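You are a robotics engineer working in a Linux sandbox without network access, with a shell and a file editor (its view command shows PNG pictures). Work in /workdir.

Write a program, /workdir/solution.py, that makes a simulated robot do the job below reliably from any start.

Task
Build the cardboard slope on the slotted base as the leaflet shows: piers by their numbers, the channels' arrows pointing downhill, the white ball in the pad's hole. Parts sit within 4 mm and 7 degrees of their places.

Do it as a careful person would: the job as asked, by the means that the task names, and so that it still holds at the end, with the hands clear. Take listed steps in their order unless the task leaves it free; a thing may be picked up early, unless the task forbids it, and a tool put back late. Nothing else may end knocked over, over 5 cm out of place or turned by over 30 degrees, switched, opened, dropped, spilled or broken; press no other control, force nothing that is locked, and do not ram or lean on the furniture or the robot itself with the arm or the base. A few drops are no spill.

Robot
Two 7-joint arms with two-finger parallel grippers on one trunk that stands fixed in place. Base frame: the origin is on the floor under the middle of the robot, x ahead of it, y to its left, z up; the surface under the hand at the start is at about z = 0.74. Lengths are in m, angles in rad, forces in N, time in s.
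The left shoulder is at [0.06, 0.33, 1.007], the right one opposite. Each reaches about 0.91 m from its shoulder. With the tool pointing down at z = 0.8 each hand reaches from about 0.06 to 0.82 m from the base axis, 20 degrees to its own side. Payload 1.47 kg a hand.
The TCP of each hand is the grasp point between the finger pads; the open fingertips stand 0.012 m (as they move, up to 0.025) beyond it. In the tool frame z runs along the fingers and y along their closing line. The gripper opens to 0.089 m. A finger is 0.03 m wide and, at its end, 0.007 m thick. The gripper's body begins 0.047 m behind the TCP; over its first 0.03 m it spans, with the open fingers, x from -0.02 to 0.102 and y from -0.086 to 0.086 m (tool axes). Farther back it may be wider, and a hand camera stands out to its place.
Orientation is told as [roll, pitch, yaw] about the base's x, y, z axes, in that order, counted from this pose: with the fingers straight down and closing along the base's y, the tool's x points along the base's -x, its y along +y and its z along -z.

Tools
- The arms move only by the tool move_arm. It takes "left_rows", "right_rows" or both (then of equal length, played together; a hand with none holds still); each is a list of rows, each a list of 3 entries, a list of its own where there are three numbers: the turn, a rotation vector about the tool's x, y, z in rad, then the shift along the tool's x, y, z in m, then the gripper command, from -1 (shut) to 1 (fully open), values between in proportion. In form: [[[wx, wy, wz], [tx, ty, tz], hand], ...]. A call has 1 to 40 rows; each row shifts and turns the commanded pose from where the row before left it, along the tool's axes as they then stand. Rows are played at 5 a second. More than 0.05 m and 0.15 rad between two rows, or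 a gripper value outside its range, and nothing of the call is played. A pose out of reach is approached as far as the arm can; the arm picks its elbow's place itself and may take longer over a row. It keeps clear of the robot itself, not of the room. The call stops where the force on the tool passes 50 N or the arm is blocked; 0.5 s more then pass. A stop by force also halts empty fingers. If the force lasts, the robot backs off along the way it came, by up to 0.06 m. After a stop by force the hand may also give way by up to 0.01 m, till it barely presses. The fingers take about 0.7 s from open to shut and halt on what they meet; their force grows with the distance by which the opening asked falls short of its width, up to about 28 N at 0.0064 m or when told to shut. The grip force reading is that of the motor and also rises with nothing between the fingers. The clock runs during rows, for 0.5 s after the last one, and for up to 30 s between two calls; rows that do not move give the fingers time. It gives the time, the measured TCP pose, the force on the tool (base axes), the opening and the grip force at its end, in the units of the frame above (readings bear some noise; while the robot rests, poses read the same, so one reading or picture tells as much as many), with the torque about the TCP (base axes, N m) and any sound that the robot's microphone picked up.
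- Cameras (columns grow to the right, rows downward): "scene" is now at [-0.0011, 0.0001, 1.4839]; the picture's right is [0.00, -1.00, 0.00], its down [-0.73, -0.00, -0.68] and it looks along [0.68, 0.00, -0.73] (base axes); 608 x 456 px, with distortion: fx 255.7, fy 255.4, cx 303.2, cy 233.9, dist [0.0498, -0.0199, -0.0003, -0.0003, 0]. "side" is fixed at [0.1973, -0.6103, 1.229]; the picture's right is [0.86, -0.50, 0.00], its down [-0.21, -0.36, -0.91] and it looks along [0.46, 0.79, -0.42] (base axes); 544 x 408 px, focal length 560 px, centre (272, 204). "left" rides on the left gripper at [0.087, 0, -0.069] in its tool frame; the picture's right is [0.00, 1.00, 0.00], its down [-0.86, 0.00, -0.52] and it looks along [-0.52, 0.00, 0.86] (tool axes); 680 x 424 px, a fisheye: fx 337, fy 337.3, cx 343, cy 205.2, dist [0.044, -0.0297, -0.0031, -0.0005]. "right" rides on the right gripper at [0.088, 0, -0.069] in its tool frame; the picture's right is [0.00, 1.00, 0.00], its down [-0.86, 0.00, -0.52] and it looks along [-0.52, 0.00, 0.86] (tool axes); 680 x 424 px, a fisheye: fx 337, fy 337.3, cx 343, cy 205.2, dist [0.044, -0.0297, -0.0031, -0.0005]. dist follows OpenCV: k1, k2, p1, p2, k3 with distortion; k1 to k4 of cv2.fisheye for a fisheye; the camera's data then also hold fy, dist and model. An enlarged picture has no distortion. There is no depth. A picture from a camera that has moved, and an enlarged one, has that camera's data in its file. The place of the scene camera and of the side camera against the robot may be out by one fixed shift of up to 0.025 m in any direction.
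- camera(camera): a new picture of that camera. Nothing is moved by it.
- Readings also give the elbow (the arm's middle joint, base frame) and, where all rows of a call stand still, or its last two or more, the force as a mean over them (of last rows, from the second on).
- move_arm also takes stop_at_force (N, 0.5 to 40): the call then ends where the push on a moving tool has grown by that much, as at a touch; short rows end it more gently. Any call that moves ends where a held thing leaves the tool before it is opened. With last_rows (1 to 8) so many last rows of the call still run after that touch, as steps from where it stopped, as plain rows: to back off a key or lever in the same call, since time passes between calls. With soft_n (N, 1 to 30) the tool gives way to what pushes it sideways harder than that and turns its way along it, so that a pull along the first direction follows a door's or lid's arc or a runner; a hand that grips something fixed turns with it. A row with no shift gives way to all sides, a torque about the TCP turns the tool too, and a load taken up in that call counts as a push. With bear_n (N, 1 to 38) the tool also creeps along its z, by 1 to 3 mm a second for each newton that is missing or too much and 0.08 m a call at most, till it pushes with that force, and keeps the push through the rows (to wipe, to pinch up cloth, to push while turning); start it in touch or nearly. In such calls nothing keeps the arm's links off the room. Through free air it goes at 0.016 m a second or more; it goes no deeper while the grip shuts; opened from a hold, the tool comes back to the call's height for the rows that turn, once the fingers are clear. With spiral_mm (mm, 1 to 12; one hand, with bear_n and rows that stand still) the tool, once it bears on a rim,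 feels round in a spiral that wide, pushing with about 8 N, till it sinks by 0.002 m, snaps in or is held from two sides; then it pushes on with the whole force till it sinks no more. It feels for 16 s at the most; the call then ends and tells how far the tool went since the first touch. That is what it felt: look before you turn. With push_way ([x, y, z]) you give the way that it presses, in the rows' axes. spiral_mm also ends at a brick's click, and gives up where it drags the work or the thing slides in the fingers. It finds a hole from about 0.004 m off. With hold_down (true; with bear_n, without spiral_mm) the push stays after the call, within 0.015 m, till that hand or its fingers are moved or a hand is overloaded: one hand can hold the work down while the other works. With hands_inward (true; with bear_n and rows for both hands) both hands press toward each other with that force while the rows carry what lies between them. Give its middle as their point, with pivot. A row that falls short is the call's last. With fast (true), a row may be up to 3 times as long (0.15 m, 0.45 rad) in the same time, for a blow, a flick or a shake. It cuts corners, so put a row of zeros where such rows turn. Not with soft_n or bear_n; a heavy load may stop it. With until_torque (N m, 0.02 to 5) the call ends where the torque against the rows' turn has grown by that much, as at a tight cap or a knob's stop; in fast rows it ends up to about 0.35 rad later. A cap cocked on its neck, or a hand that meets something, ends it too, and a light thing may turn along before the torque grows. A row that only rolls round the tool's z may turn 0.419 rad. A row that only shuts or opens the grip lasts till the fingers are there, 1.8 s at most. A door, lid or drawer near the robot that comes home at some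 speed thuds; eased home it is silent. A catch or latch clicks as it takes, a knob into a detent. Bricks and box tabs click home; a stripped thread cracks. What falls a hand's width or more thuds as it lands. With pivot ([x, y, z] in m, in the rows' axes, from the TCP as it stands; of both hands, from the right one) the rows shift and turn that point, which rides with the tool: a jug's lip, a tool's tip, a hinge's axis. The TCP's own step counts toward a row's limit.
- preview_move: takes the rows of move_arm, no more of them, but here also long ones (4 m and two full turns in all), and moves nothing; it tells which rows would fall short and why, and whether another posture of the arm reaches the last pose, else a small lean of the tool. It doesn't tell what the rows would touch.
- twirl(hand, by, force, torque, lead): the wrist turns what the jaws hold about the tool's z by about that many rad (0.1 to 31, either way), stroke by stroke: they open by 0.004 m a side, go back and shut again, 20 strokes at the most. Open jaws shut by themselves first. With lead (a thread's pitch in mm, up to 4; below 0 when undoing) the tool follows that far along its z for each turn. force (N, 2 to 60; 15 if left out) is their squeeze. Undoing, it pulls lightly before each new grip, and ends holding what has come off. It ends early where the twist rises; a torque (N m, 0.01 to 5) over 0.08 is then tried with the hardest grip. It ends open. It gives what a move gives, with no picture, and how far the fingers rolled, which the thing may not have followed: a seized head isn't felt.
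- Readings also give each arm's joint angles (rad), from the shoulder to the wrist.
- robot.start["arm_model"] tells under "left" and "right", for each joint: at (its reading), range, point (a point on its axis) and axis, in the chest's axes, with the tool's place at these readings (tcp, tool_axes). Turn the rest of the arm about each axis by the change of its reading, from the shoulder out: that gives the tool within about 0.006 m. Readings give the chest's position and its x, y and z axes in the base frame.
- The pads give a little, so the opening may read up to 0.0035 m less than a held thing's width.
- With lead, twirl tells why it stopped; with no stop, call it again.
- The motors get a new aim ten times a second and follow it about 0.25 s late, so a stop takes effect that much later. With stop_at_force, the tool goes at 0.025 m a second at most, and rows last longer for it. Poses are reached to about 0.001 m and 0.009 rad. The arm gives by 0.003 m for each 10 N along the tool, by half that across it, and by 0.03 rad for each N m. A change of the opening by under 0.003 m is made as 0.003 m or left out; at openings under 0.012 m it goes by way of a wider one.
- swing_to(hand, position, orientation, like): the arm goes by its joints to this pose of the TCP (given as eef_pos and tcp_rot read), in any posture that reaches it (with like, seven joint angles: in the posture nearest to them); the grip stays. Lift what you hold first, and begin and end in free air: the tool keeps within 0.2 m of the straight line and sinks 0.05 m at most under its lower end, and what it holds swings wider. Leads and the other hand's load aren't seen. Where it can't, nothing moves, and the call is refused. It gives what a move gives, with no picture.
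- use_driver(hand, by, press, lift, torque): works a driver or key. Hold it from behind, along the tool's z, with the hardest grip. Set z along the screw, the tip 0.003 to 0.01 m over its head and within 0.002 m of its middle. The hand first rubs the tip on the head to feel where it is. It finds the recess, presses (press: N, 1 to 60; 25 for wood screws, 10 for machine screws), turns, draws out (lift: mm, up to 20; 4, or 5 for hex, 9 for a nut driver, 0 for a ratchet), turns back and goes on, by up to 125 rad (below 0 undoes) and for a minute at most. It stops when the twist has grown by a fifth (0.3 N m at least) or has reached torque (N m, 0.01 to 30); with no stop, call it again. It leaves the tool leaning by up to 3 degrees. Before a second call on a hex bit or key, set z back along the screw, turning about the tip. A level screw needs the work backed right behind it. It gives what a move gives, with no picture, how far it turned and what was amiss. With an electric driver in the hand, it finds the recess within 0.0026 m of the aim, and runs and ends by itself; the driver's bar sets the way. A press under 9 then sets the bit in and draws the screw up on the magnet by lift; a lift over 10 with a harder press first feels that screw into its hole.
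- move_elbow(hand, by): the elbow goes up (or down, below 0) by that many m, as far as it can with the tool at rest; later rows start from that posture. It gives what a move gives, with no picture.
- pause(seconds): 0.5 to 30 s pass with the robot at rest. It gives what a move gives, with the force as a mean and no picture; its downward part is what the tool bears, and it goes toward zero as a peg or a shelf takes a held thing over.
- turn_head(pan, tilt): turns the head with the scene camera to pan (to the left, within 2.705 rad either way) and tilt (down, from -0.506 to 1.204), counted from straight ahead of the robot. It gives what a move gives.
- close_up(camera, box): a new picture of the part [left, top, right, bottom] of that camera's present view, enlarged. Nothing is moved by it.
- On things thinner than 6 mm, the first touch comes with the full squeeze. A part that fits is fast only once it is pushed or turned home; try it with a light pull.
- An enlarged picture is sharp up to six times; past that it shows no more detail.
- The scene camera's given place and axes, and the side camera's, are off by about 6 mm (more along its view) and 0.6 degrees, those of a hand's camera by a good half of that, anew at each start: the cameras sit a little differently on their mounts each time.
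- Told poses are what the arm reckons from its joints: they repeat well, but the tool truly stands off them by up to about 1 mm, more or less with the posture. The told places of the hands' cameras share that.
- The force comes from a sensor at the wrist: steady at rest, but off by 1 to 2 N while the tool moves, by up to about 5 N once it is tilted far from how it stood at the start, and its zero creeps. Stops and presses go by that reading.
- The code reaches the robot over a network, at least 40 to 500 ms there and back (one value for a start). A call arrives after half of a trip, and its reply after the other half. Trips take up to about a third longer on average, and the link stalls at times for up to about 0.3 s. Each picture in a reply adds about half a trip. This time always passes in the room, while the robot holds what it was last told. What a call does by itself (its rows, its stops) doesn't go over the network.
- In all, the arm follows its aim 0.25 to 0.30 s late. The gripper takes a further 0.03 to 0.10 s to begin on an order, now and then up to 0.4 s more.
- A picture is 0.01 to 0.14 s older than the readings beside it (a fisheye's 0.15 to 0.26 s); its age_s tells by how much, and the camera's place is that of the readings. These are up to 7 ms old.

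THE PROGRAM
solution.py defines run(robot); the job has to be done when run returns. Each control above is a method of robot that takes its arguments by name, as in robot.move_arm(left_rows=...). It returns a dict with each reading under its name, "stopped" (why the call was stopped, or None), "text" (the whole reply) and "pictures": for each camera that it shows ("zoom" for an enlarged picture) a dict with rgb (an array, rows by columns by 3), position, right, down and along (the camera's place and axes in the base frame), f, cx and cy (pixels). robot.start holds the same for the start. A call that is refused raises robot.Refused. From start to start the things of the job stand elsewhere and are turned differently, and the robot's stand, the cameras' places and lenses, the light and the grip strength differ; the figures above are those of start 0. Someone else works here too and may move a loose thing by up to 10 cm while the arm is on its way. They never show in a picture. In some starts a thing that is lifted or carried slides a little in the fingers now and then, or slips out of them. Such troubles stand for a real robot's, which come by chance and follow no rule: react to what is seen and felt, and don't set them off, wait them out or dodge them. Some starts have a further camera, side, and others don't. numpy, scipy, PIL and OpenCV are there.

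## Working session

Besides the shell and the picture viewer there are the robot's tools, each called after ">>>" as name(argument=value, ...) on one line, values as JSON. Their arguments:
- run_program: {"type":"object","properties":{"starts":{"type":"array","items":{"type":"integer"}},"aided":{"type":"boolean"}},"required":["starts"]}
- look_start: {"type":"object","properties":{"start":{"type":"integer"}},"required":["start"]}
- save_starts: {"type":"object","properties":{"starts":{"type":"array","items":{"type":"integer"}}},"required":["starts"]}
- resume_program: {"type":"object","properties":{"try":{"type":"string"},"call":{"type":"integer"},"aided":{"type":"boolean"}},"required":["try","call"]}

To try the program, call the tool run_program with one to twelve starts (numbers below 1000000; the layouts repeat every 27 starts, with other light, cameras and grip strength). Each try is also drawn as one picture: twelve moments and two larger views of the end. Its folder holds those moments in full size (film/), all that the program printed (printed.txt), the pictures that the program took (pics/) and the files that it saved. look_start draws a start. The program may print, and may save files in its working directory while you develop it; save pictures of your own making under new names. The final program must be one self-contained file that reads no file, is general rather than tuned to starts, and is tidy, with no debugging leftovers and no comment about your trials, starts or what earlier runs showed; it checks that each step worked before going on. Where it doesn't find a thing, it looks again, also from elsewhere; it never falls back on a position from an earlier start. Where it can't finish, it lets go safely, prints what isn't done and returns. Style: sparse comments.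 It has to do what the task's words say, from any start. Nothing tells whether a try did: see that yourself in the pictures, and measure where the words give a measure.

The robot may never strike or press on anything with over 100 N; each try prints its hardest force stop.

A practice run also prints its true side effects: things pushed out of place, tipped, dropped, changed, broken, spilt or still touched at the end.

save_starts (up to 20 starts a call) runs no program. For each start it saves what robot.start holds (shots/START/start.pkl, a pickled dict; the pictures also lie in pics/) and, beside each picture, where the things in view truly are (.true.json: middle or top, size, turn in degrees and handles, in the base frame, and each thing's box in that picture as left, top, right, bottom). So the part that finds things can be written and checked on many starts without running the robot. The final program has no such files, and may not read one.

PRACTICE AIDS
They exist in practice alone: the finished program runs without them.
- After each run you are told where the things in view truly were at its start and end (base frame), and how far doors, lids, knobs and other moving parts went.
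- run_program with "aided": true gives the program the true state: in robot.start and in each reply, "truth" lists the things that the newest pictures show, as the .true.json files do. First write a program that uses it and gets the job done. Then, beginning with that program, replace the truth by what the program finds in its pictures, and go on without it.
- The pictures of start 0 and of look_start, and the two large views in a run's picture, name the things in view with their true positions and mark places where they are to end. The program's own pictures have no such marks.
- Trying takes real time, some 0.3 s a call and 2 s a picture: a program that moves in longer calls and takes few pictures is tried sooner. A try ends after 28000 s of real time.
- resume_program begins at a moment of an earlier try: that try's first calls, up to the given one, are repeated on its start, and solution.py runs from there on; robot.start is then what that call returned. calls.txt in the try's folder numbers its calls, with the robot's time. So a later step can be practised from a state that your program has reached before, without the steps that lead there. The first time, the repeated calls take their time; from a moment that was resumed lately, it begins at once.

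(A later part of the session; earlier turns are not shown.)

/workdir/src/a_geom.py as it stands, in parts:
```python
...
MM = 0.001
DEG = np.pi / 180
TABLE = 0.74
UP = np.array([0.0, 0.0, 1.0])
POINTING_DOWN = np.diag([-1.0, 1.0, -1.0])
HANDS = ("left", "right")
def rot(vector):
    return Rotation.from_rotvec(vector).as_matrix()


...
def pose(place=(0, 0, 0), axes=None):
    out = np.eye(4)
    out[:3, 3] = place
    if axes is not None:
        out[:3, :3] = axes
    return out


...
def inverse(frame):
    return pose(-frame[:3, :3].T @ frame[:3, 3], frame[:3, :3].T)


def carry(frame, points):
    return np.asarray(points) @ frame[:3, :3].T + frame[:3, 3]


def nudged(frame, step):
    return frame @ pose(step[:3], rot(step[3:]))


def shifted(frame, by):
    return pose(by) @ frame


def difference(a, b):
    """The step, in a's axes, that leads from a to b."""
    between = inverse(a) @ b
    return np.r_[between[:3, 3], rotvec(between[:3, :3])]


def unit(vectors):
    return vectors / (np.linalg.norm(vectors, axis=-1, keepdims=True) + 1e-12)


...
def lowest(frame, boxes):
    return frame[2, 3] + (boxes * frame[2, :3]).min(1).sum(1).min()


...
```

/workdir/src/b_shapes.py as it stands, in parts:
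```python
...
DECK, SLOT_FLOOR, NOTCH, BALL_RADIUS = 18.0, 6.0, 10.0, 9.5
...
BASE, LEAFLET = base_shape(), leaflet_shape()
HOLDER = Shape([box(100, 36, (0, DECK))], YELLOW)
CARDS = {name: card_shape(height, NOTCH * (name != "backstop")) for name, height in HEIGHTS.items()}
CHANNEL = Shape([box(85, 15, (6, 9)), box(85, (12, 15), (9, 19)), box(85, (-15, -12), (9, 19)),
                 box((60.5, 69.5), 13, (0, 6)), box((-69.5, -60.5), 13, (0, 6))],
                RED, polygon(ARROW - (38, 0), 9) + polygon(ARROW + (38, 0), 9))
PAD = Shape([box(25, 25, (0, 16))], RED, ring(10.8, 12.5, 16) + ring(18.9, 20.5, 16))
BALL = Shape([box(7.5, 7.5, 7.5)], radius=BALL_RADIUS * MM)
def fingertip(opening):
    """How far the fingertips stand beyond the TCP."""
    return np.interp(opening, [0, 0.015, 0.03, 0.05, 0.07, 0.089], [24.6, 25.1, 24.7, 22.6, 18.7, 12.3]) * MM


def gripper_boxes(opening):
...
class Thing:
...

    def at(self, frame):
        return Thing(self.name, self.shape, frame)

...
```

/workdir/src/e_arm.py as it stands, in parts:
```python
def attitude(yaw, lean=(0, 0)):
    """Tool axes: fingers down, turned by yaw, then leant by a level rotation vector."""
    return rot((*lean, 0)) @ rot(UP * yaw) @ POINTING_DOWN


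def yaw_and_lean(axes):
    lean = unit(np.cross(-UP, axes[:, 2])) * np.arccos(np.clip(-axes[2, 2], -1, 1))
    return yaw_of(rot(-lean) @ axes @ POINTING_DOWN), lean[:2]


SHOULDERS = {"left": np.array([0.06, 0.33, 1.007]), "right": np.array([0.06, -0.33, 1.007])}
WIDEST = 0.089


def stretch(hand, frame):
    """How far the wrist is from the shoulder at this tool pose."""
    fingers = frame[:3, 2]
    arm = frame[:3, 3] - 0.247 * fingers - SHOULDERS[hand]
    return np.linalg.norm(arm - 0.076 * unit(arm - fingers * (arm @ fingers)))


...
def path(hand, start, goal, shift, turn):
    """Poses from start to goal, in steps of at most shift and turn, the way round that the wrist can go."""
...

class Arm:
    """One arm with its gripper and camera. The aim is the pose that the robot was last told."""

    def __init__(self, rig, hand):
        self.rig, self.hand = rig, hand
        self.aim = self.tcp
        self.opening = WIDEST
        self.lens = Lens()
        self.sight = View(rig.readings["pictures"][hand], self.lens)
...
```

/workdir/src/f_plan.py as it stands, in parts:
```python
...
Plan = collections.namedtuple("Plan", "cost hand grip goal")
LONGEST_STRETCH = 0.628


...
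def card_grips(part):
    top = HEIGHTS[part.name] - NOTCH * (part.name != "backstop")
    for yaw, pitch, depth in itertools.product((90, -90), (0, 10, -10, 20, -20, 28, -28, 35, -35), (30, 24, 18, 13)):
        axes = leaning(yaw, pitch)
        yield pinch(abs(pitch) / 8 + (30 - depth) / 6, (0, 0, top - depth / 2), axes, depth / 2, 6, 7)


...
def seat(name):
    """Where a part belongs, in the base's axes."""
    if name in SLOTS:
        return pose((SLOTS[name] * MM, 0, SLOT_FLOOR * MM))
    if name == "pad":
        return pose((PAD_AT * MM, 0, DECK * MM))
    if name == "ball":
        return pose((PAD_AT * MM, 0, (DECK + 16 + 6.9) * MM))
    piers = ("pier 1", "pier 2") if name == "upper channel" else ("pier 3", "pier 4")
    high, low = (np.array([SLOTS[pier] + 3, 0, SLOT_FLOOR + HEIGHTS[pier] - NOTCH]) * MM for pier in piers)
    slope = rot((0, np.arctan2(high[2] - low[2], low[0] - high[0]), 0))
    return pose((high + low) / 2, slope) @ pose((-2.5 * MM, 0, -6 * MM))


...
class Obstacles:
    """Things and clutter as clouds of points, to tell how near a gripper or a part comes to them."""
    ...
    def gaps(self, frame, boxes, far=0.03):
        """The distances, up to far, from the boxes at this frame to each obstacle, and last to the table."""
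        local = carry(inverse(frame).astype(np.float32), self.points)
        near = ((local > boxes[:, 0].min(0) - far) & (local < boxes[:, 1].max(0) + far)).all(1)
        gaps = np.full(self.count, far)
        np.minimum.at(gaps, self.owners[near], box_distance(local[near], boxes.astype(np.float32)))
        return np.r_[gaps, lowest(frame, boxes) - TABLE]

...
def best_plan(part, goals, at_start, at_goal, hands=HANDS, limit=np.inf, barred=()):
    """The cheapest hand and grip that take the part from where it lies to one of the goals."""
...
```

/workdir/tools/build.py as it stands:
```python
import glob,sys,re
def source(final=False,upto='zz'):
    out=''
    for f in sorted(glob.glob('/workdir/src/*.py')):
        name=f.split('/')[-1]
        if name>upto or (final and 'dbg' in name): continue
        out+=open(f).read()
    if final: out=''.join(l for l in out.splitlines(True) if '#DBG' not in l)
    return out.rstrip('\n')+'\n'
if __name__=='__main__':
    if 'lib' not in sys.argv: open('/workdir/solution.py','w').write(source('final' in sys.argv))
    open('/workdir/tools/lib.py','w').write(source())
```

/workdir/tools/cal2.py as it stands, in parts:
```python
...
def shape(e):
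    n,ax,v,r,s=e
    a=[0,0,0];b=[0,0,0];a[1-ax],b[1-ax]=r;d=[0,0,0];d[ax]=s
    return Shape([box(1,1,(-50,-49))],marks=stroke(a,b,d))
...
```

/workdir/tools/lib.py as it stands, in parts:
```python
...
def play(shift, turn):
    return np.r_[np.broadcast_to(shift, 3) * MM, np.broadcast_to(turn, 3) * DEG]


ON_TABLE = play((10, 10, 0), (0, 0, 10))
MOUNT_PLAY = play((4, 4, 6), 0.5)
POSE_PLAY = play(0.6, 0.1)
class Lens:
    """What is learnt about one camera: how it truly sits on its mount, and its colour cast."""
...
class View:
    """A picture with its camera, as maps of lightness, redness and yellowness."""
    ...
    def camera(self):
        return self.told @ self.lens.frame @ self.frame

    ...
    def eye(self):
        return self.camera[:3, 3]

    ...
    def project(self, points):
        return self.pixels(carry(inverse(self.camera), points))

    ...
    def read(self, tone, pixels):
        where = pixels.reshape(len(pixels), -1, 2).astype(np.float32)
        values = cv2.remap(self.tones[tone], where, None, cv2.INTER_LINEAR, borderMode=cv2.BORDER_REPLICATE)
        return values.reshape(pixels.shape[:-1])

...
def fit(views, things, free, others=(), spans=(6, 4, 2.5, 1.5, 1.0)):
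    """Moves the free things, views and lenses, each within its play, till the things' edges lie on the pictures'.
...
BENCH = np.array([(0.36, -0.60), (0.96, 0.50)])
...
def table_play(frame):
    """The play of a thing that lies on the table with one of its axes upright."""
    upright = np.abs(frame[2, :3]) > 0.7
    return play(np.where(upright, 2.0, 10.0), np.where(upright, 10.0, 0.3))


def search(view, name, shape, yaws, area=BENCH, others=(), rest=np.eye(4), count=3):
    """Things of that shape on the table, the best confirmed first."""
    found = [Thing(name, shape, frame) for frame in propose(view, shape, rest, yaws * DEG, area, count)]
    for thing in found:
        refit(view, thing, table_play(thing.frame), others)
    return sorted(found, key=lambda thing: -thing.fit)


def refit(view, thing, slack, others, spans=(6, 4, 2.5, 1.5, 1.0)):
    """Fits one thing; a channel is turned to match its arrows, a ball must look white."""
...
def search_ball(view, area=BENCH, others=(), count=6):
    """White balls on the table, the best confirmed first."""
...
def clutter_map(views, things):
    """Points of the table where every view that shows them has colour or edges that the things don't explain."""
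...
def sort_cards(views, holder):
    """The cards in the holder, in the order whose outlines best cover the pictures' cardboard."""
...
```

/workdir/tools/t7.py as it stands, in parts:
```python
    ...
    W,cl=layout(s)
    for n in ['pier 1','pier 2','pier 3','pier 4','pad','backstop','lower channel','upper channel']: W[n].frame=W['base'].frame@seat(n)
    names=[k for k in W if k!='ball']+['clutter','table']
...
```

```bash
cd /workdir
python - <<'E'
def sub(f,a,b):
    s=open(f).read(); assert s.count(a)==1,(f,a,s.count(a)); open(f,'w').write(s.replace(a,b))
sub('src/b_shapes.py','''    def at(self, frame):
''','''    def ride(self, carrier):
        frame, self.carrier = self.frame, carrier
        self.frame = frame

    def at(self, frame):
''')
s=open('src/e_arm.py').read()
s=s[:s.index('class Arm:')]+'''def within_reach(hand, frame):
    """The pose, drawn toward the shoulder if the arm would be at full stretch."""
    excess = max(stretch(hand, frame) - LONGEST_STRETCH - 0.006, 0)
    return shifted(frame, 1.05 * excess * unit((SHOULDERS[hand] + 0.247 * frame[:3, 2] - frame[:3, 3]) * (1, 1, 0)))


def nearest_on(frames, point):
    """The pose along a line of poses that is nearest to the point."""
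    poses = [nudged(a, t * difference(a, b)) for a, b in zip(frames, frames[1:]) for t in np.linspace(0, 1, 11)]
    return min(poses, key=lambda frame: np.linalg.norm(frame[:3, 3] - point))


class Arm:
    """One arm with its gripper and camera. The frame is where its tool is, the aim where it was told to be."""

    def __init__(self, rig, hand):
        self.rig, self.hand = rig, hand
        self.side = 1 if hand == "left" else -1
        self.aim = self.frame
        self.opening = WIDEST
        self.lens = Lens()
        self.sight = View(rig.readings["pictures"][hand], self.lens)
        self.mount = inverse(self.frame) @ self.sight.told

    def reading(self, name):
        return np.array(self.rig.readings[f"{self.hand}_{name}"])

    @property
    def frame(self):
        return pose(self.reading("eef_pos"), Rotation.from_euler("xyz", self.reading("tcp_rot")).as_matrix() @ POINTING_DOWN)

    @property
    def width(self):
        return float(self.reading("grip_width"))

    def rows(self, frames):
        grip = float(np.clip(2 * self.opening / WIDEST - 1, -1, 1))
        steps = [difference(a, b) for a, b in zip([self.aim] + frames, frames)]
        return [[step[3:].tolist(), step[:3].tolist(), grip] for step in steps]

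    def route(self, goals, shift, turn):
        frames = [self.aim]
        for goal in goals:
            frames += path(self.hand, frames[-1], goal, shift, turn)
        return frames[1:]

    def move(self, *goals, shift=0.03, turn=0.13, **options):
        """Goes through the goals; returns why it was stopped, or None."""
        frames = self.route(goals, shift, turn)
        for first in range(0, len(frames), 40):
            part = frames[first:first + 40]
            stopped = self.rig.call("move_arm", **{self.hand + "_rows": self.rows(part)}, **options)["stopped"]
            self.aim = nearest_on([self.aim] + part, self.frame[:3, 3]) if stopped else part[-1]
            lag = difference(self.aim, self.frame)
            if "bear_n" in options or np.abs(lag[:3]).max() > 8 * MM or np.abs(lag[3:]).max() > 3 * DEG:
                self.aim = self.frame
            if stopped:
                return stopped
        return None

    def settle(self, goal, point=(0, 0, 0)):
        """Corrects the aim, in free air, till that point of the tool is where the goal has it."""
        for _ in range(4):
            twist = np.abs(difference(self.frame, goal)[3:]).max()
            miss = carry(goal, point) - carry(self.frame, point)
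            if twist < 0.6 * DEG and np.abs(miss[:2]).max() < 0.55 * MM and abs(miss[2]) < MM:
                break
            self.move(goal @ inverse(self.frame) @ self.aim if twist > 0.6 * DEG else shifted(self.aim, miss), shift=0.01)

    def step(self, by, **options):
        return self.move(shifted(self.aim, by), **options)

    def grip(self, opening):
        self.opening = opening
        self.move(self.aim)

    def swing(self, frame, like):
        angles = Rotation.from_matrix(frame[:3, :3] @ POINTING_DOWN).as_euler("xyz")
        self.rig.call("swing_to", hand=self.hand, position=frame[:3, 3].tolist(), orientation=angles.tolist(), like=like)
        self.aim = self.frame

    def look(self, point=None, radius=None):
        """The camera's whole picture, or an enlarged one of so much about a point."""
        if point is None:
            reply = self.rig.robot.camera(camera=self.hand)
        else:
            self.sight.told = self.frame @ self.mount
            half = np.clip(self.sight.focal[0] * np.arctan2(radius, np.linalg.norm(point - self.sight.eye)), 55, 200)
            middle = np.clip(self.sight.project(point), half, self.sight.size - half)
            reply = self.rig.robot.close_up(camera=self.hand, box=[int(edge) for edge in np.r_[middle - half, middle + half]])
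        picture = reply["pictures"][self.hand if point is None else "zoom"]
        view = View(picture, self.lens, [(arm.frame, gripper_boxes(arm.width)) for arm in self.rig.arms])
        keep_view(self.hand, picture, view, reply)  #DBG
        return view


class Rig:
    def __init__(self, robot):
        self.robot, self.readings = robot, robot.start
        self.arms = [Arm(self, hand) for hand in HANDS]

    def call(self, control, **arguments):
        self.readings = getattr(self.robot, control)(**arguments)
        log_call(self, control, arguments)  #DBG
        return self.readings


'''
s=s.replace('WIDEST = 0.089\n','WIDEST = 0.089\nLONGEST_STRETCH = 0.628\n')
open('src/e_arm.py','w').write(s)
sub('src/f_plan.py','LONGEST_STRETCH = 0.628\n','')
E
cat > src/d_dbg.py <<'E'
import pickle, time
np.set_printoptions(precision=2, suppress=True, linewidth=220)
_LOG = []
_COUNT = [0, 0]
_TRUTH = [None]


def log(*a):
    if not _LOG:
        _LOG.append(open("log.txt", "w"))
    print(*a, file=_LOG[0], flush=True)


def fmt(frame):
    return "%s %s" % (np.round(frame[:3, 3] * 1000, 1), np.round(Rotation.from_matrix(frame[:3, :3]).as_euler("xyz") / DEG, 1))


def fmd(d):
    return "%s %s" % (np.round(d[:3] * 1000, 1), np.round(d[3:] / DEG, 1))


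def keep_view(hand, picture, view, reply):
    _COUNT[0] += 1
    _COUNT[1] += 1
    view.number = _COUNT[0]
    _TRUTH[0] = reply.get("truth")
    ok, png = cv2.imencode(".png", np.ascontiguousarray(picture["rgb"]))
    pickle.dump((hand, {**picture, "rgb": png}, view.lens.frame, view.lens.gains, view.screens), open("v%03d.pkl" % view.number, "wb"))
    log("    #%d view" % _COUNT[1], view.number, hand)


def keep_state(tag, views, things):
    pickle.dump((tag, [v.number for v in views], [(t.name, t.frame, getattr(t.carrier, "name", getattr(t.carrier, "hand", None))) for t in things]), open("s%03d.pkl" % views[0].number, "wb"))


def versus(thing):
    word = {"pi": "pier", "ba": "backstop", "lo": "channel", "up": "channel", "pa": "pad", "ho": "holder"}[thing.name[:2]] if thing.name not in ("ball", "base") else {"ball": "white ball", "base": "base"}[thing.name]
    rows = [t for t in _TRUTH[0] or [] if word in t["name"] and "centre" in t and ("holder" in t["name"]) == (word == "holder")]
    if not rows:
        return ""
    t = min(rows, key=lambda t: np.linalg.norm(thing.middle - t["centre"]))
    return "vs truth %s" % np.round((thing.middle - t["centre"]) * 1000, 1)


def log_call(rig, control, arguments):
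    r = rig.readings
    _COUNT[1] += 1
    for arm in rig.arms:
        if arguments.get("hand") == arm.hand or arm.hand + "_rows" in arguments:
            y, l = yaw_and_lean(arm.frame[:3, :3])
            opts = {k: v for k, v in arguments.items() if "rows" not in k and k not in ("hand", "position", "orientation", "like")}
            log("    #%d %.0fs %s %s y%.1f l%s w%.1f/%.0f F%s e%.2f %s %s" % (_COUNT[1], r["time"], arm.hand[0], np.round(arm.frame[:3, 3] * 1000, 1), y / DEG, np.round(l / DEG, 1),
                arm.width * 1000, arm.reading("grasp_force"), np.round(arm.reading("ft_force"), 1), arm.reading("elbow")[1], opts or "", (r["stopped"] or "")[:150]))
            for line in r["text"].splitlines():
                if any(w in line.lower() for w in ("sound", "thud", "short", "click", "since the first", "left the")):
                    log("      TEXT", line[:250])
E
cat > src/g_scene.py <<'E'
ORDER = ("pier 1", "pier 2", "pier 3", "pier 4", "pad", "backstop", "lower channel", "upper channel", "ball")
SURE = {BASE: 0.7, HOLDER: 0.55, LEAFLET: 0.75, PAD: 0.55, CHANNEL: 0.5, BALL: 0.72}


class Scene:
    """What is known of the table: the things by name, and the clutter that is none of them."""

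    def __init__(self):
        self.things = {}
        self.clutter = np.zeros((0, 3))

    def __getitem__(self, name):
        return self.things[name]

    def add(self, *things):
        self.things.update({thing.name: thing for thing in things})

    def others(self, *names):
        return [thing for thing in self.things.values() if thing.name not in names]

    def riders(self, carrier):
        return [thing for thing in self.things.values() if thing.carrier is carrier]

    def obstacles(self, *names):
        return Obstacles(self.others(*names), self.clutter)

    def seat(self, name):
        return self["base"].frame @ seat(name)

    def deviation(self, part):
        """The step from the part's place to the part, whichever of its like poses is nearest."""
        turns = {PAD: 4, CHANNEL: 1}.get(part.shape, 2)
        middle = pose(part.shape.middle)
        steps = [difference(self.seat(part.name) @ middle, part.frame @ middle @ pose(axes=rot(UP * 2 * np.pi * k / turns)))
                 for k in range(turns)]
        return min(steps, key=lambda step: np.linalg.norm(step[3:])) * np.repeat((1, part.shape is not BALL), 3)

    def seek(self, name, view, area=BENCH):
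        """Candidates for the named thing on the table, best first, but for those that are known as something else."""
        others = self.others(name)
        if name == "ball":
            found = search_ball(view, area, others)
        elif name == "pad":
            found = search(view, name, PAD, np.arange(0, 90, 6), area, others)
        elif name == "holder":
            found = search(view, name, HOLDER, np.arange(-180, 0, 3), area, [other for other in others if other.name not in CARDS])
        else:
            found = search(view, name, CHANNEL, np.arange(0, 180, 3), area, others)
        return [thing for thing in found if thing.fit > 0.6 * SURE[thing.shape]
                and all(np.linalg.norm(thing.middle - other.middle) > 0.02 for other in others if other.shape is thing.shape)]


E
cat > src/z_main.py <<'E'
HOME_JOINTS = [0.3, 0.04, 0, 1.64, 0, 1.38, -2.87]
CRUISE = TABLE + 0.128
FINE = (3, 2, 1.5, 1.0)


class Setback(Exception):
    """A step didn't work out, so the part is looked for and tried again."""


def outlook(hand, x=0.55, y=0.2):
    return pose((x, y if hand == "left" else -y, 1.1), attitude(0, (0, -5 * DEG)))


def rigid(frame, error):
    return frame @ pose(error[:3], rot(error[3:]))


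class Builder:
    def __init__(self, robot):
        self.rig = Rig(robot)
        self.left, self.right = self.rig.arms
        self.scene = Scene()

    def arm(self, hand):
        return self.left if hand == "left" else self.right

    def partner(self, arm):
        return self.left if arm is self.right else self.right

    # Getting about

    def load(self, arm):
        """The gripper and what it holds, each as a pose in the tool's axes with its boxes."""
        return ([(np.eye(4), gripper_boxes(max(arm.width, arm.opening)))]
                + [(thing.own, thing.shape.boxes) for thing in self.scene.riders(arm)])

    def raised(self, arm, frame):
        low = min(lowest(frame @ own, boxes) for own, boxes in self.load(arm))
        return within_reach(arm.hand, shifted(frame, UP * max(CRUISE - low, 0)))

    def travel(self, arm, goal):
        """Goes up, over and down to the goal, by a way that is clear of what stands on the table."""
        obstacles = self.scene.obstacles(*(thing.name for thing in self.scene.riders(arm)))
        load = self.load(arm)

        def clearance(frames):
            return min(obstacles.gaps(frame @ own, boxes, 0.02).min() for frame in frames for own, boxes in load)

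        up, over = self.raised(arm, arm.aim), self.raised(arm, goal)
        needed = min(0.015, clearance([up, over]) - 2 * MM)
        for pulls in sorted(itertools.product((0, 0.05, 0.12), repeat=2), key=sum):
            way = [shifted(frame, (-pull, 0, 0)) for frame, pull in zip((up, over), pulls)]
            way = [up] + way + [over]
            if clearance(path(arm.hand, way[1], way[2], 0.02, 0.15)) >= needed:
                break
        way = [frame for before, frame in zip([arm.aim] + way, way + [goal]) if not np.allclose(before, frame, atol=1e-4)]
        stopped = arm.move(*way)
        if stopped:
            raise Setback(f"the {arm.hand} arm was stopped: {stopped}")

    def park(self, arm, *places):
        """Puts an idle hand on its own side of these places, with its camera turned to them."""
        y = min(max(arm.side * place[1] for place in places) + 0.38, 0.34 if arm is self.left else 0.56)
        goal = pose((0.47, arm.side * y, 1.06), attitude(-arm.side * 90 * DEG, (-arm.side * 15 * DEG, 0)))
        if np.abs(difference(arm.aim, goal)).max() > 0.04:
            arm.opening = WIDEST
            self.travel(arm, goal)

    # Finding things

    def survey(self):
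        scene = self.scene
        for arm in (self.right, self.left):
            arm.step(UP * max(1.1 - arm.aim[2, 3], 0))
        for arm in (self.right, self.left):
            arm.swing(outlook(arm.hand), HOME_JOINTS)
        views = [arm.look() for arm in self.rig.arms]
        scene.add(search(views[0], "base", BASE, np.arange(-130, -49, 1.5), np.array([(0.42, -0.25), (0.78, 0.3)]), count=1)[0])
        log("base", scene["base"].fit)  #DBG
        self.calibrate(self.right, views[1])
        slanting = self.calibrate(self.left, views[0])
        for k, leaflet in enumerate(search(views[1], "leaflet", LEAFLET, np.arange(-110, -69, 1.5), np.array([(0.65, -0.8), (1, 0.3)]))[:2]):
            leaflet.name += f" {k}"
            scene.add(leaflet)
            log(leaflet.name, round(leaflet.fit, 2), fmt(leaflet.frame))  #DBG
        scene.add(scene.seek("holder", views[0])[0])
        self.read_holder()
        for name in ("pad", "lower channel", "upper channel", "ball"):
            found = scene.seek(name, views[1])
            scene.add(*found[:1])
            log(name, [(round(t.fit, 2), np.round(t.middle[:2] * 1000)) for t in found])  #DBG
        scene.clutter = clutter_map(views, scene.others())

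    def calibrate(self, arm, first):
        """Learns how the camera sits on its mount, from the base as it looks at several turns of the wrist."""
        base = self.scene["base"]
        spot = base.middle * (1, 1, 0) + (0, 0.08 * arm.side, 0.95)
        self.park(self.partner(arm), spot)
        fit([first], [base], {base: ON_TABLE}, spans=(12, 8, 5, 3, 2))
        views = [first]
        for yaw in (90, 180, 270):
            self.travel(arm, within_reach(arm.hand, pose(spot, attitude(arm.side * yaw * DEG))))
            views.append(arm.look())
        fit(views, [base], {base: ON_TABLE, arm.lens: MOUNT_PLAY}, spans=(14, 10, 7, 5, 3))
        fit(views, [base], {base: ON_TABLE, arm.lens: MOUNT_PLAY, **{view: POSE_PLAY for view in views}}, spans=FINE)
        log("calibrated", arm.hand, round(base.fit, 2), fmt(base.frame), "lens", fmd(difference(np.eye(4), arm.lens.frame)), [fmd(difference(np.eye(4), v.frame)) for v in views])  #DBG
        return views

    def read_holder(self):
        """Tells the cards in the holder apart, from above both of its ends."""
        holder, arm, views = self.scene["holder"], self.left, []
        for x in (-0.06, 0.06):
            spot = carry(holder.frame, (x, 0, 0.2))
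            self.travel(arm, within_reach("left", pose((spot[0] - 0.1, min(spot[1], 0.36), spot[2]), attitude(np.pi, (0, -25 * DEG)))))
            views.append(arm.look(holder.middle + UP * 0.04, 0.13))
        fit(views, [holder], {holder: play((5, 5, 0), (0, 0, 3)), views[1]: POSE_PLAY}, self.scene.others())
        cards = sort_cards(views, holder)
        self.scene.add(*cards)
        fit(views, [holder] + cards, {holder: play((3, 3, 0), (0, 0, 2)), views[1]: POSE_PLAY}, self.scene.others(), FINE)
        log("holder", round(holder.fit, 2), fmt(holder.frame), versus(holder), [(c.name, round(c.fit, 2), versus(c)) for c in cards])  #DBG

    def confirm(self, arm, part, slack=6):
        """Takes a close look at a part that lies loose or in the holder, and corrects its pose."""
        scene, before = self.scene, part.frame
        spans = (slack, 0.65 * slack) + FINE[1:]
        if part.carrier is scene["holder"]:
            holder = part.carrier
            view = arm.look(part.middle, 0.1)
            keep_state("confirm", [view], scene.others())  #DBG
            fit([view], [holder] + scene.riders(holder), {holder: play((5, 5, 1), (0, 0, 3)), part: play((0.2, 0.4, 0), (0.2, 0.5, 0.3))},
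                scene.others(), spans)
            sure = holder.fit > SURE[HOLDER]
            log("  holder fit", round(holder.fit, 2), versus(holder))  #DBG
        else:
            view = arm.look(part.middle, 0.03 + np.linalg.norm(part.shape.high - part.shape.middle))
            keep_state("confirm", [view], scene.others())  #DBG
            sure = refit(view, part, play((5, 5, 1), 0) if part.shape is BALL else table_play(part.frame), scene.others(), spans) > SURE[part.shape]
        log("  confirm", part.name, round(part.fit, 2), fmd(difference(before, part.frame)), versus(part))  #DBG
        if not sure:
            raise Setback(f"the {part.name} isn't where it was")

    # Handling parts

    def pick(self, arm, part, grip):
        arm.opening = grip.opening
        self.travel(arm, self.raised(arm, part.frame @ grip.tool))
        self.confirm(arm, part)
        top = carry(part.frame, part.shape.corners)[..., 2].max()
        drop = top + 0.008 - lowest(part.frame @ grip.tool, gripper_boxes(grip.opening))
        tips = (0, 0, fingertip(grip.opening))
        if arm.move(shifted(part.frame @ grip.tool, UP * drop), shift=0.005, stop_at_force=6):
            raise Setback(f"something is in the way over the {part.name}")
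        self.confirm(arm, part, 3)
        arm.settle(shifted(part.frame @ grip.tool, UP * drop), tips)
        arm.step(UP * ((part.frame @ grip.tool)[2, 3] - arm.frame[2, 3]), shift=0.003, stop_at_force=5)
        log("  at grip", fmd(difference(part.frame @ grip.tool, arm.frame)))  #DBG
        arm.grip(grip.width - 4 * MM)
        if abs(arm.width - grip.width) > 2.8 * MM:
            raise Setback(f"the fingers missed the {part.name}")
        offset = difference(grip.tool, inverse(part.frame) @ arm.frame)
        part.carrier, part.own = arm, inverse(nudged(grip.tool, offset * (1, 0, 1, 0, 1, 0)))
        arm.step(UP * 0.018, shift=0.004)

    def inspect(self, arm, part, slack=5):
        """Fits the base and the part that is held over it to fresh pictures."""
        scene, base = self.scene, self.scene["base"]
        before = part.own, base.frame  #DBG
        spot = carry(scene.seat(part.name), part.shape.middle)
        views = [arm.look(spot, 0.1 if part.shape is CHANNEL else 0.08)]
        free = {base: play((2, 2, 1), (0.03, 0.03, 0.3))}
        if part.name in CARDS:
            views.append(self.partner(arm).look(spot, 0.09))
            free[views[1]] = play(2, 0.2)
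        keep_state("inspect", views, scene.others())  #DBG
        built = [base] + [thing for thing in scene.riders(base) if thing is not part]
        fit(views, built, free, scene.others(), (4,) + FINE)
        free[part] = play(3, 0 if part.shape is BALL else 3)
        fit(views, built + [part], free, scene.others(), (slack,) + FINE)
        log("  inspect", part.name, "base %.2f" % base.fit, fmd(difference(before[1], base.frame)), "part %.2f" % part.fit, fmd(difference(before[0], part.own)), "dev", fmd(scene.deviation(part)), versus(part))  #DBG

    def place(self, arm, part, grip, turn):
        scene = self.scene
        entry = {CHANNEL: NOTCH, PAD: 5, BALL: 3}.get(part.shape, DECK - SLOT_FLOOR) * MM

        def tool(height):
            return shifted(scene.seat(part.name) @ turn @ inverse(part.own), UP * height)

        self.travel(arm, tool(entry + 0.02))
        self.inspect(arm, part)
        arm.move(tool(entry + 0.004), shift=0.004, stop_at_force=5)
        self.inspect(arm, part, 3)
        arm.settle(tool(entry + 0.003), part.own[:3, 3])
        log("  ready", fmd(scene.deviation(part)))  #DBG
        arm.step(-UP * (entry + 0.005), shift=0.001, stop_at_force=4)
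        log("  down", fmd(scene.deviation(part)))  #DBG
        if scene.deviation(part)[2] > 2 * MM:
            arm.step(UP * 0.0015)
            arm.move(arm.aim, bear_n=8, spiral_mm=3)
            log("  SPIRAL", fmd(scene.deviation(part)))  #DBG
        part.ride(scene["base"])
        arm.grip(grip.width + 6 * MM)
        arm.step(UP * 0.035, shift=0.007)
        self.inspect(arm, part, 3)

    def install(self, name):
        scene = self.scene
        part, obstacles = scene[name], scene.obstacles(name)
        plan = best_plan(part, [scene.seat(name)], obstacles, obstacles)
        arm = self.arm(plan.hand)
        log("==", name, plan.hand, "cost %.1f" % plan.cost, "grip", fmt(plan.grip.tool), "open %.0f" % (plan.grip.opening * 1000))  #DBG
        turn = inverse(scene.seat(name)) @ plan.goal
        self.park(self.partner(arm), part.middle, plan.goal[:3, 3])
        self.pick(arm, part, plan.grip)
        self.place(arm, part, plan.grip, turn)


def run(robot):
    builder = Builder(robot)
    builder.survey()
    try:
        for name in ORDER:
            builder.install(name)
    except Setback as error:
        log("SETBACK", error)
        print(error)
    for arm in builder.rig.arms:
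        builder.park(arm, (0, 0))
E
python tools/build.py; python -c "import solution"
```

```text
(no output)
```

>>> run_program(starts=[1], aided=true)

```text
start 1: the program ran to its end; ended at 305 s after 167 calls; force stops 0; side effects: none; picture: runs/014_start1/film.png
truly, at the start (base frame, m): card pier middle [0.658, 0.25, 0.798], turned -96.0 degrees; card pier middle [0.67, 0.37, 0.79], turned -96.0 degrees; card pier middle [0.654, 0.211, 0.776], turned -96.0 degrees; card pier middle [0.666, 0.33, 0.769], turned -96.0 degrees; card backstop middle [0.662, 0.29, 0.776], turned -96.0 degrees; card channel middle [0.665, -0.02, 0.749], turned -84.0 degrees; card channel middle [0.735, 0.077, 0.749], turned -92.0 degrees; target pad middle [0.61, -0.171, 0.748], turned -87.0 degrees; white ball middle [0.775, -0.129, 0.749], turned 150.0 degrees; pier holder middle [0.662, 0.29, 0.749], turned -96.0 degrees; metal spacer middle [0.576, -0.298, 0.76], turned -90.0 degrees; orange ball middle [0.532, -0.322, 0.755], turned 90.0 degrees
truly, at the end (base frame, m): card pier middle [0.559, 0.3, 0.798], turned -90.0 degrees; card pier middle [0.559, 0.19, 0.79], turned -90.0 degrees; card pier middle [0.559, 0.14, 0.776], turned -90.0 degrees; card pier middle [0.559, 0.03, 0.769], turned -90.0 degrees; card backstop middle [0.559, -0.055, 0.776], turned -90.0 degrees; card channel middle [0.665, -0.02, 0.749], turned -84.0 degrees; card channel middle [0.736, 0.077, 0.749], turned -91.0 degrees; target pad middle [0.558, -0.017, 0.766], turned -90.0 degrees; white ball middle [0.775, -0.129, 0.749], turned 150.0 degrees; orange ball middle [0.532, -0.37, 0.755], turned 90.0 degrees; orange ball middle [0.532, -0.322, 0.755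], turned 90.0 degrees; metal spacer middle [0.576, -0.394, 0.76], turned -90.0 degrees; metal spacer middle [0.576, -0.346, 0.76], turned -90.0 degrees; metal spacer middle [0.576, -0.442, 0.76], turned -90.0 degrees; metal spacer middle [0.576, -0.298, 0.76], turned -90.0 degrees; peg board middle [0.579, -0.37, 0.749], turned -90.0 degrees
the left arm was stopped: stopped in row 4 (left hand): the held thing left the tool; the commanded pose is now the measured one
```

```bash
cd /workdir; grep -v "^    #" runs/014_start1/log.txt | cut -c1-260; tail -22 runs/014_start1/log.txt | cut -c1-220
```

```text
base 0.9977426636568849
calibrated right 0.99 [558.9 130.7 738. ] [ -0.2   0.1 -90. ] lens [0.8 0.2 6.1] [0.1 0.4 0.3] ['[-0.1 -0.1  0.2] [ 0.  0. -0.]', '[-0.1  0.1 -0.2] [-0.   0.  -0.1]', '[ 0.1 -0.1 -0.1] [-0.  -0.   0.1]', '[0.1 0.1 0.2] [0. 0. 0.]']
calibrated left 1.0 [558.1 129.  738. ] [ -0.2   0.1 -89.8] lens [-1.2 -2.4 -1.3] [-0.1  0.1 -0.2] ['[ 0.  -0.1 -0.2] [ 0. -0.  0.]', '[-0.   0.1 -0.1] [-0. -0.  0.]', '[-0.1 -0.3  0.2] [-0. -0.  0.]', '[0.  0.2 0.1] [ 0.   0.  -0.1]']
leaflet 0 0.94 [783.7 206.2 739.7] [ -0.   -0.  -87.9]
leaflet 1 0.93 [ 795.  -443.9  740.1] [ -0.   -0.  -90.3]
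order [24806. 23427. 20835. 20752.]
holder 0.98 [660.6 289.8 736.9] [ -0.2   0.  -95.7] vs truth [-1.4 -0.2 -3.1] [('pier 2', np.float64(0.7), 'vs truth [-1.3 -0.6 -3.1]'), ('pier 4', np.float64(0.47), 'vs truth [-1.4 -0.4 -3.6]'), ('backstop', np.float64(0.6), 'vs truth [-1.3 -0.2 -3.1]'), ('pi
pad [(np.float64(0.95), array([ 610., -171.]))]
lower channel [(np.float64(0.86), array([737.,  79.])), (np.float64(0.71), array([666., -19.]))]
upper channel [(np.float64(0.71), array([666., -19.]))]
   white [0.2  0.39 0.01 0.01]
   white [0.36 0.37 0.01 0.03]
   white [0.58 0.37 0.01 0.02]
   white [0.58 0.49 0.02 0.03]
   white [ 0.84 -0.09  0.04  0.05]
   white [ 0.68 -0.09  0.02  0.03]
ball [(np.float64(0.88), array([ 772., -129.])), (np.float64(0.78), array([558., -82.])), (np.float64(0.52), array([589., -65.]))]
== pier 1 left cost 0.0 grip [ 0.   0.  88.8] [-180.    0.   90.] open 20
  holder fit 0.98 vs truth [-1.3  0.1 -1. ]
  confirm pier 1 0.52 [-0.4  0.2  2.1] [0.  0.1 0.5] vs truth [-0.9  0.2 -1.1]
  holder fit 1.0 vs truth [-1.1 -0.3 -0.7]
  confirm pier 1 0.48 [0.2 0.3 0.3] [-0.   0.   0.1] vs truth [-0.7 -0.  -0.7]
  at grip [ 0.3 -0.3  0.4] [ 0.1 -0.1  0.3]
  inspect pier 1 base 0.95 [ 1.1  0.6 -0.2] [-0.   0.   0.1] part 0.94 [ 0.7 -0.6 -1.9] [ 0.3 -0.1  0.5] dev [-1.7 -1.2 29.7] [0.3 0.1 0.3] vs truth [-1.1 -0.6 -2.2]
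  inspect pier 1 base 0.95 [-0.7 -0.5 -0.1] [-0.   0.  -0.1] part 0.92 [-0.9  0.1 -0. ] [ 0.   0.1 -0.2] dev [-0.3 -0.2 15.2] [-0.3  0.  -0.3] vs truth [-1.4 -0.3 -2.8]
  ready [-0.3 -0.2 15.2] [-0.3  0.  -0.3]
  down [-1.2 -0.  -0.5] [-0.2  0.  -0.3]
  inspect pier 1 base 0.87 [ 0.5  0.3 -0.2] [-0.  0.  0.] part 0.87 [-0.5  0.3  0.2] [0.6 0.2 0. ] dev [-1.5 -0.3 -0.3] [ 0.4  0.3 -0.3] vs truth [-1.3 -0.6 -2.5]
== pier 2 left cost 0.1 grip [ 0.   0.  72.8] [-180.    0.   90.] open 20
  holder fit 0.97 vs truth [-0.6 -0.2 -1. ]
  confirm pier 2 0.55 [-0.2  0.2 -0.3] [0.  0.  0.7] vs truth [-1.  -0.5 -1. ]
  holder fit 1.0 vs truth [-0.6 -0.3 -0.7]
  confirm pier 2 0.63 [ 0.  -0.1  0.3] [0.  0.  0.2] vs truth [-1.1 -0.5 -0.6]
  at grip [-0.4  0.4 -0.5] [-0.1 -0.1  0.1]
  inspect pier 2 base 0.97 [-1.  -0.4  1. ] [ 0.  0. -0.] part 0.93 [ 0.  -0.1 -1.1] [0.3 0.1 0.7] dev [ 1.1 -1.1 31.3] [0.1 0.1 0.5] vs truth [-1.1 -0.3 -1. ]
  inspect pier 2 base 0.97 [0.2 0.  0.3] [0. 0. 0.] part 0.95 [ 0.3 -0.1  0.6] [-0.1 -0.1 -0.1] dev [-0.1 -1.3 17.3] [-0.1 -0.  -0.2] vs truth [-1.3 -0.3 -1.7]
  ready [-0.4 -0.  15.5] [-0.1 -0.  -0.1]
  down [-0.2  0.  -0.1] [ 0.1 -0.  -0.1]
  inspect pier 2 base 0.92 [-0.1 -0.1 -0.1] [ 0. -0. -0.] part 0.90 [-1.1  0.4  0.4] [ 0.4  0.4 -0.3] dev [-1.   0.1  0.2] [ 0.4  0.4 -0.4] vs truth [-1.  -0.3 -1. ]
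== pier 3 left cost 1.1 grip [ 0.   0.  51.8] [-180.    0.   90.] open 20
  holder fit 0.98 vs truth [-1.2 -0.5 -0.7]
  confirm pier 3 0.42 [ 0.3 -0.6 -0.1] [-0.   0.1 -0.5] vs truth [-0.7 -1.3 -0.3]
  holder fit 0.99 vs truth [-1.5 -0.4 -0.7]
  confirm pier 3 0.51 [ 0.1 -0.1  0. ] [-0.  -0.  -0.2] vs truth [-0.8 -1.3 -0.3]
  at grip [-0.5 -0.3 -0.4] [ 0.  -0.1 -0.3]
  inspect pier 3 base 0.94 [-0.5 -0.2 -0. ] [-0.   0.   0.1] part 0.95 [ 0.4 -0.8 -0.7] [ 0.4 -0.   0.8] dev [-0.6 -1.8 32.6] [ 0.2 -0.   0.5] vs truth [-0.9 -0.2 -1.2]
  inspect pier 3 base 0.98 [0.4 0.2 0.3] [-0.  0. -0.] part 0.85 [-0.2  0.6 -0.3] [-0.1 -0.  -0.4] dev [-2.  -1.6 16.8] [ 0.  -0.1 -0.3] vs truth [-1.6 -0.2 -1.8]
  ready [ 0.3  0.4 15.5] [ 0.1 -0.1 -0.3]
  down [0.  0.5 9.1] [ 0.1 -0.1 -0.3]
      TEXT the left tool went since the first touch: [-0.0015, 0.0, -0.0099]
  SPIRAL [-0.4 -0.4 -0.4] [ 0.   0.7 -0. ]
  inspect pier 3 base 0.91 [-0.   0.   0.2] [-0.   0.   0.1] part 0.81 [-1.1  0.3 -0.1] [ 0.5  0.5 -0.3] dev [-1.3 -0.3 -0.5] [ 0.5  1.2 -0.4] vs truth [-1.4  0.1 -1. ]
== pier 4 left cost 2.8 grip [ 0.   0.  41.8] [-180.    0.   90.] open 20
  holder fit 0.98 vs truth [-0.8 -0.3 -1.3]
  confirm pier 4 0.38 [-0.2  0.5 -0.6] [ 0.  -0.   0.1] vs truth [-1.1 -0.5 -1.8]
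  holder fit 0.99 vs truth [-0.9 -0.6 -0.8]
  confirm pier 4 0.5 [ 0.2 -0.2  0.5] [ 0.  -0.3  0.3] vs truth [-1.2 -0.5 -1.3]
  at grip [0.2 0.6 0.1] [ 0.2 -0.1  0.1]
  inspect pier 4 base 0.92 [-0.7 -0.6 -0.6] [-0.   0.  -0.1] part 0.90 [ 0.2 -0.6 -0.2] [ 0.7 -0.2  0.2] dev [ 1.6 -0.9 31.9] [ 0.8 -0.2  0.3] vs truth [-2.  -0.1 -1.4]
  inspect pier 4 base 0.93 [-0.5 -0.   0.4] [-0.   0.  -0.1] part 0.91 [ 0.1 -0.2  0.6] [-0.7 -0.3  0.6] dev [ 1.5 -0.6 15.4] [-0.5 -0.7  1. ] vs truth [-1.9 -0.5 -0.6]
  ready [ 0.5  0.  15.5] [-0.1  0.4 -0.1]
  down [ 0.5 -0.3  0.9] [-0.1  0.1  0.1]
  inspect pier 4 base 0.94 [ 0.3 -0.   0.4] [-0.  0.  0.] part 0.77 [-0.6  0.4 -0.3] [0.5 0.1 0.1] dev [-0.1 -0.2  0.6] [0.4 0.2 0.2] vs truth [-1.6 -0.2 -1. ]
== pad right cost 2.1 grip [ 0.   0.  29.6] [180.   0. -90.] open 62
  confirm pad 1.0 [ 0.4  0.9 -0.5] [-0.3 -0.   0.1] vs truth [ 0.7  1.2 -1.3]
  confirm pad 1.0 [-0.8 -0.3 -0. ] [-0.3  0.  -0.2] vs truth [-0.1  0.8 -1.4]
  at grip [ 0.1  0.3 -0.3] [ 0.2 -0.3 -0.1]
  inspect pad base 0.98 [-0.3  1.1 -0.4] [-0.   0.  -0.2] part 0.97 [-0.7  0.6 -0.6] [0.6 0.2 0.3] dev [-0.6 -0.5 24.4] [0.  0.7 0.7] vs truth [-0.   1.5 -1.3]
  inspect pad base 0.99 [ 0.1 -0.   0.3] [-0.  0. -0.] part 0.91 [0.  0.3 0.2] [-0.   0.1 -0.2] dev [-0.9  1.6  8.5] [-0.1  0.2  0. ] vs truth [ 0.   1.8 -2. ]
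  ready [ 0.3 -0.5  7.6] [-0.1  0.2  0. ]
  down [-0.8  0.1  2.6] [-0.1  0.2  0. ]
      TEXT the right tool went since the first touch: [-0.0003, 0.0008, -0.0015]
  SPIRAL [-1.8 -0.2 -1.9] [ 0.1  0.6 -2.4]
  inspect pad base 0.98 [-0.3  0.3 -0.1] [-0. -0. -0.] part 1.00 [-0.6 -0.5  2. ] [-1.   0.1  2.4] dev [-1.4 -0.8  0.1] [-0.  -0.5 -0.1] vs truth [-0.1  0.7 -1.5]
== backstop left cost 1.1 grip [ 0.   0.  60.8] [-180.    0.   90.] open 20
  holder fit 0.99 vs truth [-1.9 -0.4 -1.6]
  confirm backstop 0.46 [ 0.  -1.  -0.8] [ 0.   0.1 -0.5] vs truth [-1.9 -0.6 -1.6]
  holder fit 1.0 vs truth [-1.6 -0.7 -1.6]
  confirm backstop 0.56 [0.3 0.4 0.1] [-0.  -0.2 -0.2] vs truth [-1.5 -0.8 -1.6]
  at grip [ 0.6  0.4 -1. ] [ 0.2  0.2 -0.2]
  inspect backstop base 0.92 [ 0.4 -1.6 -0.9] [0.  0.  0.1] part 0.98 [-0.6 -1.2 -0.6] [ 0.4  0.1 -0.2] dev [-0.2 -1.5 32. ] [ 0.5  0.1 -0.6] vs truth [-2.1 -0.4 -1.8]
  inspect backstop base 0.72 [0.9 0.6 0.8] [ 0.  -0.  -0.2] part 0.88 [0.6 2.7 0.2] [-0.1  0.   0.1] dev [ 0.2  1.4 15.2] [-0.2  0.   0.2] vs truth [ 0.6 -0.7 -1.7]
  ready [-0.5  0.1 15.1] [-0.2  0.1  0.2]
  down [-0.3  1.3  9.8] [-0.2  0.1  0.2]
      TEXT the left tool went since the first touch: [0.0001, 0.0002, -0.0099]
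  SPIRAL [-0.7  1.3  0.1] [0.2 0.6 0. ]
  inspect backstop base 0.67 [-1.  -0.3  0.3] [0.  0.  0.1] part 0.77 [0.5 0.5 0.3] [ 0.3 -0.9  0.2] dev [-0.6  1.6  0.4] [ 0.5 -0.3  0.2] vs truth [-0.   0.2 -1.3]
== lower channel left cost 11.8 grip [-10.    0.   32.1] [180.  24. 180.] open 36
  confirm lower channel 1.0 [ 1.2 -2.5  3.9] [-0.1  0.4  0.3] vs truth [-0.9  0.4  0.5]
  confirm lower channel 0.99 [ 0.1  0.5 -0.5] [ 0.2 -0.3  0.1] vs truth [-0.4  0.3  0. ]
  at grip [-0.  -0.3 -0.4] [ 0.3  0.3 -0.1]
      TEXT stopped in row 4 (left hand): the held thing left the tool; the commanded pose is now the measured one
SETBACK the left arm was stopped: stopped in row 4 (left hand): the held thing left the tool; the commanded pose is now the measured one
    #153 277s l [557.7 -56.1 806. ] y-180.0 l[0.7 0.1] w12.0/0 F[0.4 0.1 0.6] e0.18  
    #154 279s l [558.  -56.2 840.9] y-180.0 l[0.7 0. ] w12.0/0 F[0.1 0.  0. ] e0.19  
    #155 view 54 left
    #156 view 55 right
  inspect backstop base 0.67 [-1.  -0.3  0.3] [0.  0.  0.1] part 0.77 [0.5 0.5 0.3] [ 0.3 -0.9  0.2] dev [-0.6  1.6  0.4] [ 0.5 -0.3  0.2] vs truth [-0.   0.2 -1.3]
== lower channel left cost 11.8 grip [-10.    0.   32.1] [180.  24. 180.] open 36
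    #157 282s r [ 468.6 -299.4 1055.4] y90.1 l[15.2  0.3] w88.9/0 F[-0.7 -0.1 -0.1] e-0.43  
    #158 287s l [736.7  89.3 895.3] y-91.8 l[-24.1   0.8] w35.9/0 F[-0.3  0.1 -0.1] e0.26  
    #159 view 56 left
  confirm lower channel 1.0 [ 1.2 -2.5  3.9] [-0.1  0.4  0.3] vs truth [-0.9  0.4  0.5]
    #160 292s l [734.8  87.6 794.5] y-91.3 l[-23.6   0.6] w35.9/0 F[ 0.  -0.1  0.2] e0.25 {'stop_at_force': 6} 
    #161 view 57 left
  confirm lower channel 0.99 [ 0.1  0.5 -0.5] [ 0.2 -0.3  0.1] vs truth [-0.4  0.3  0. ]
    #162 295s l [734.5  87.5 772. ] y-91.3 l[-23.6   0.8] w35.9/0 F[-0.1  0.   0.1] e0.25 {'stop_at_force': 5} 
  at grip [-0.  -0.3 -0.4] [ 0.3  0.3 -0.1]
    #163 296s l [734.6  87.6 772.2] y-91.3 l[-23.6   0.6] w29.9/17 F[-0.1  0.2 -0.1] e0.25  
    #164 298s l [734.6  87.6 790.2] y-91.3 l[-23.6   0.6] w29.9/17 F[-0.1  0.1 -0.4] e0.25  
    #165 300s l [734.7  88.6 894.1] y-91.2 l[-23.7   0.8] w24.7/0 F[-0.3 -0.1 -0.4] e0.26  stopped in row 4 (left hand): the held thing left the tool; the commanded pose is now the measured one
      TEXT stopped in row 4 (left hand): the held thing left the tool; the commanded pose is now the measured one
SETBACK the left arm was stopped: stopped in row 4 (left hand): the held thing left the tool; the commanded pose is now the measured one
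    #166 304s l [ 469.1  341.1 1058.8] y-89.7 l[-15.2  -0.1] w88.9/0 F[-0.2  0.1 -0.1] e0.35  
    #167 305s r [ 468.2 -378.2 1055. ] y90.3 l[15.4  0.4] w88.9/0 F[-0.6  0.   0.4] e-0.45  
```

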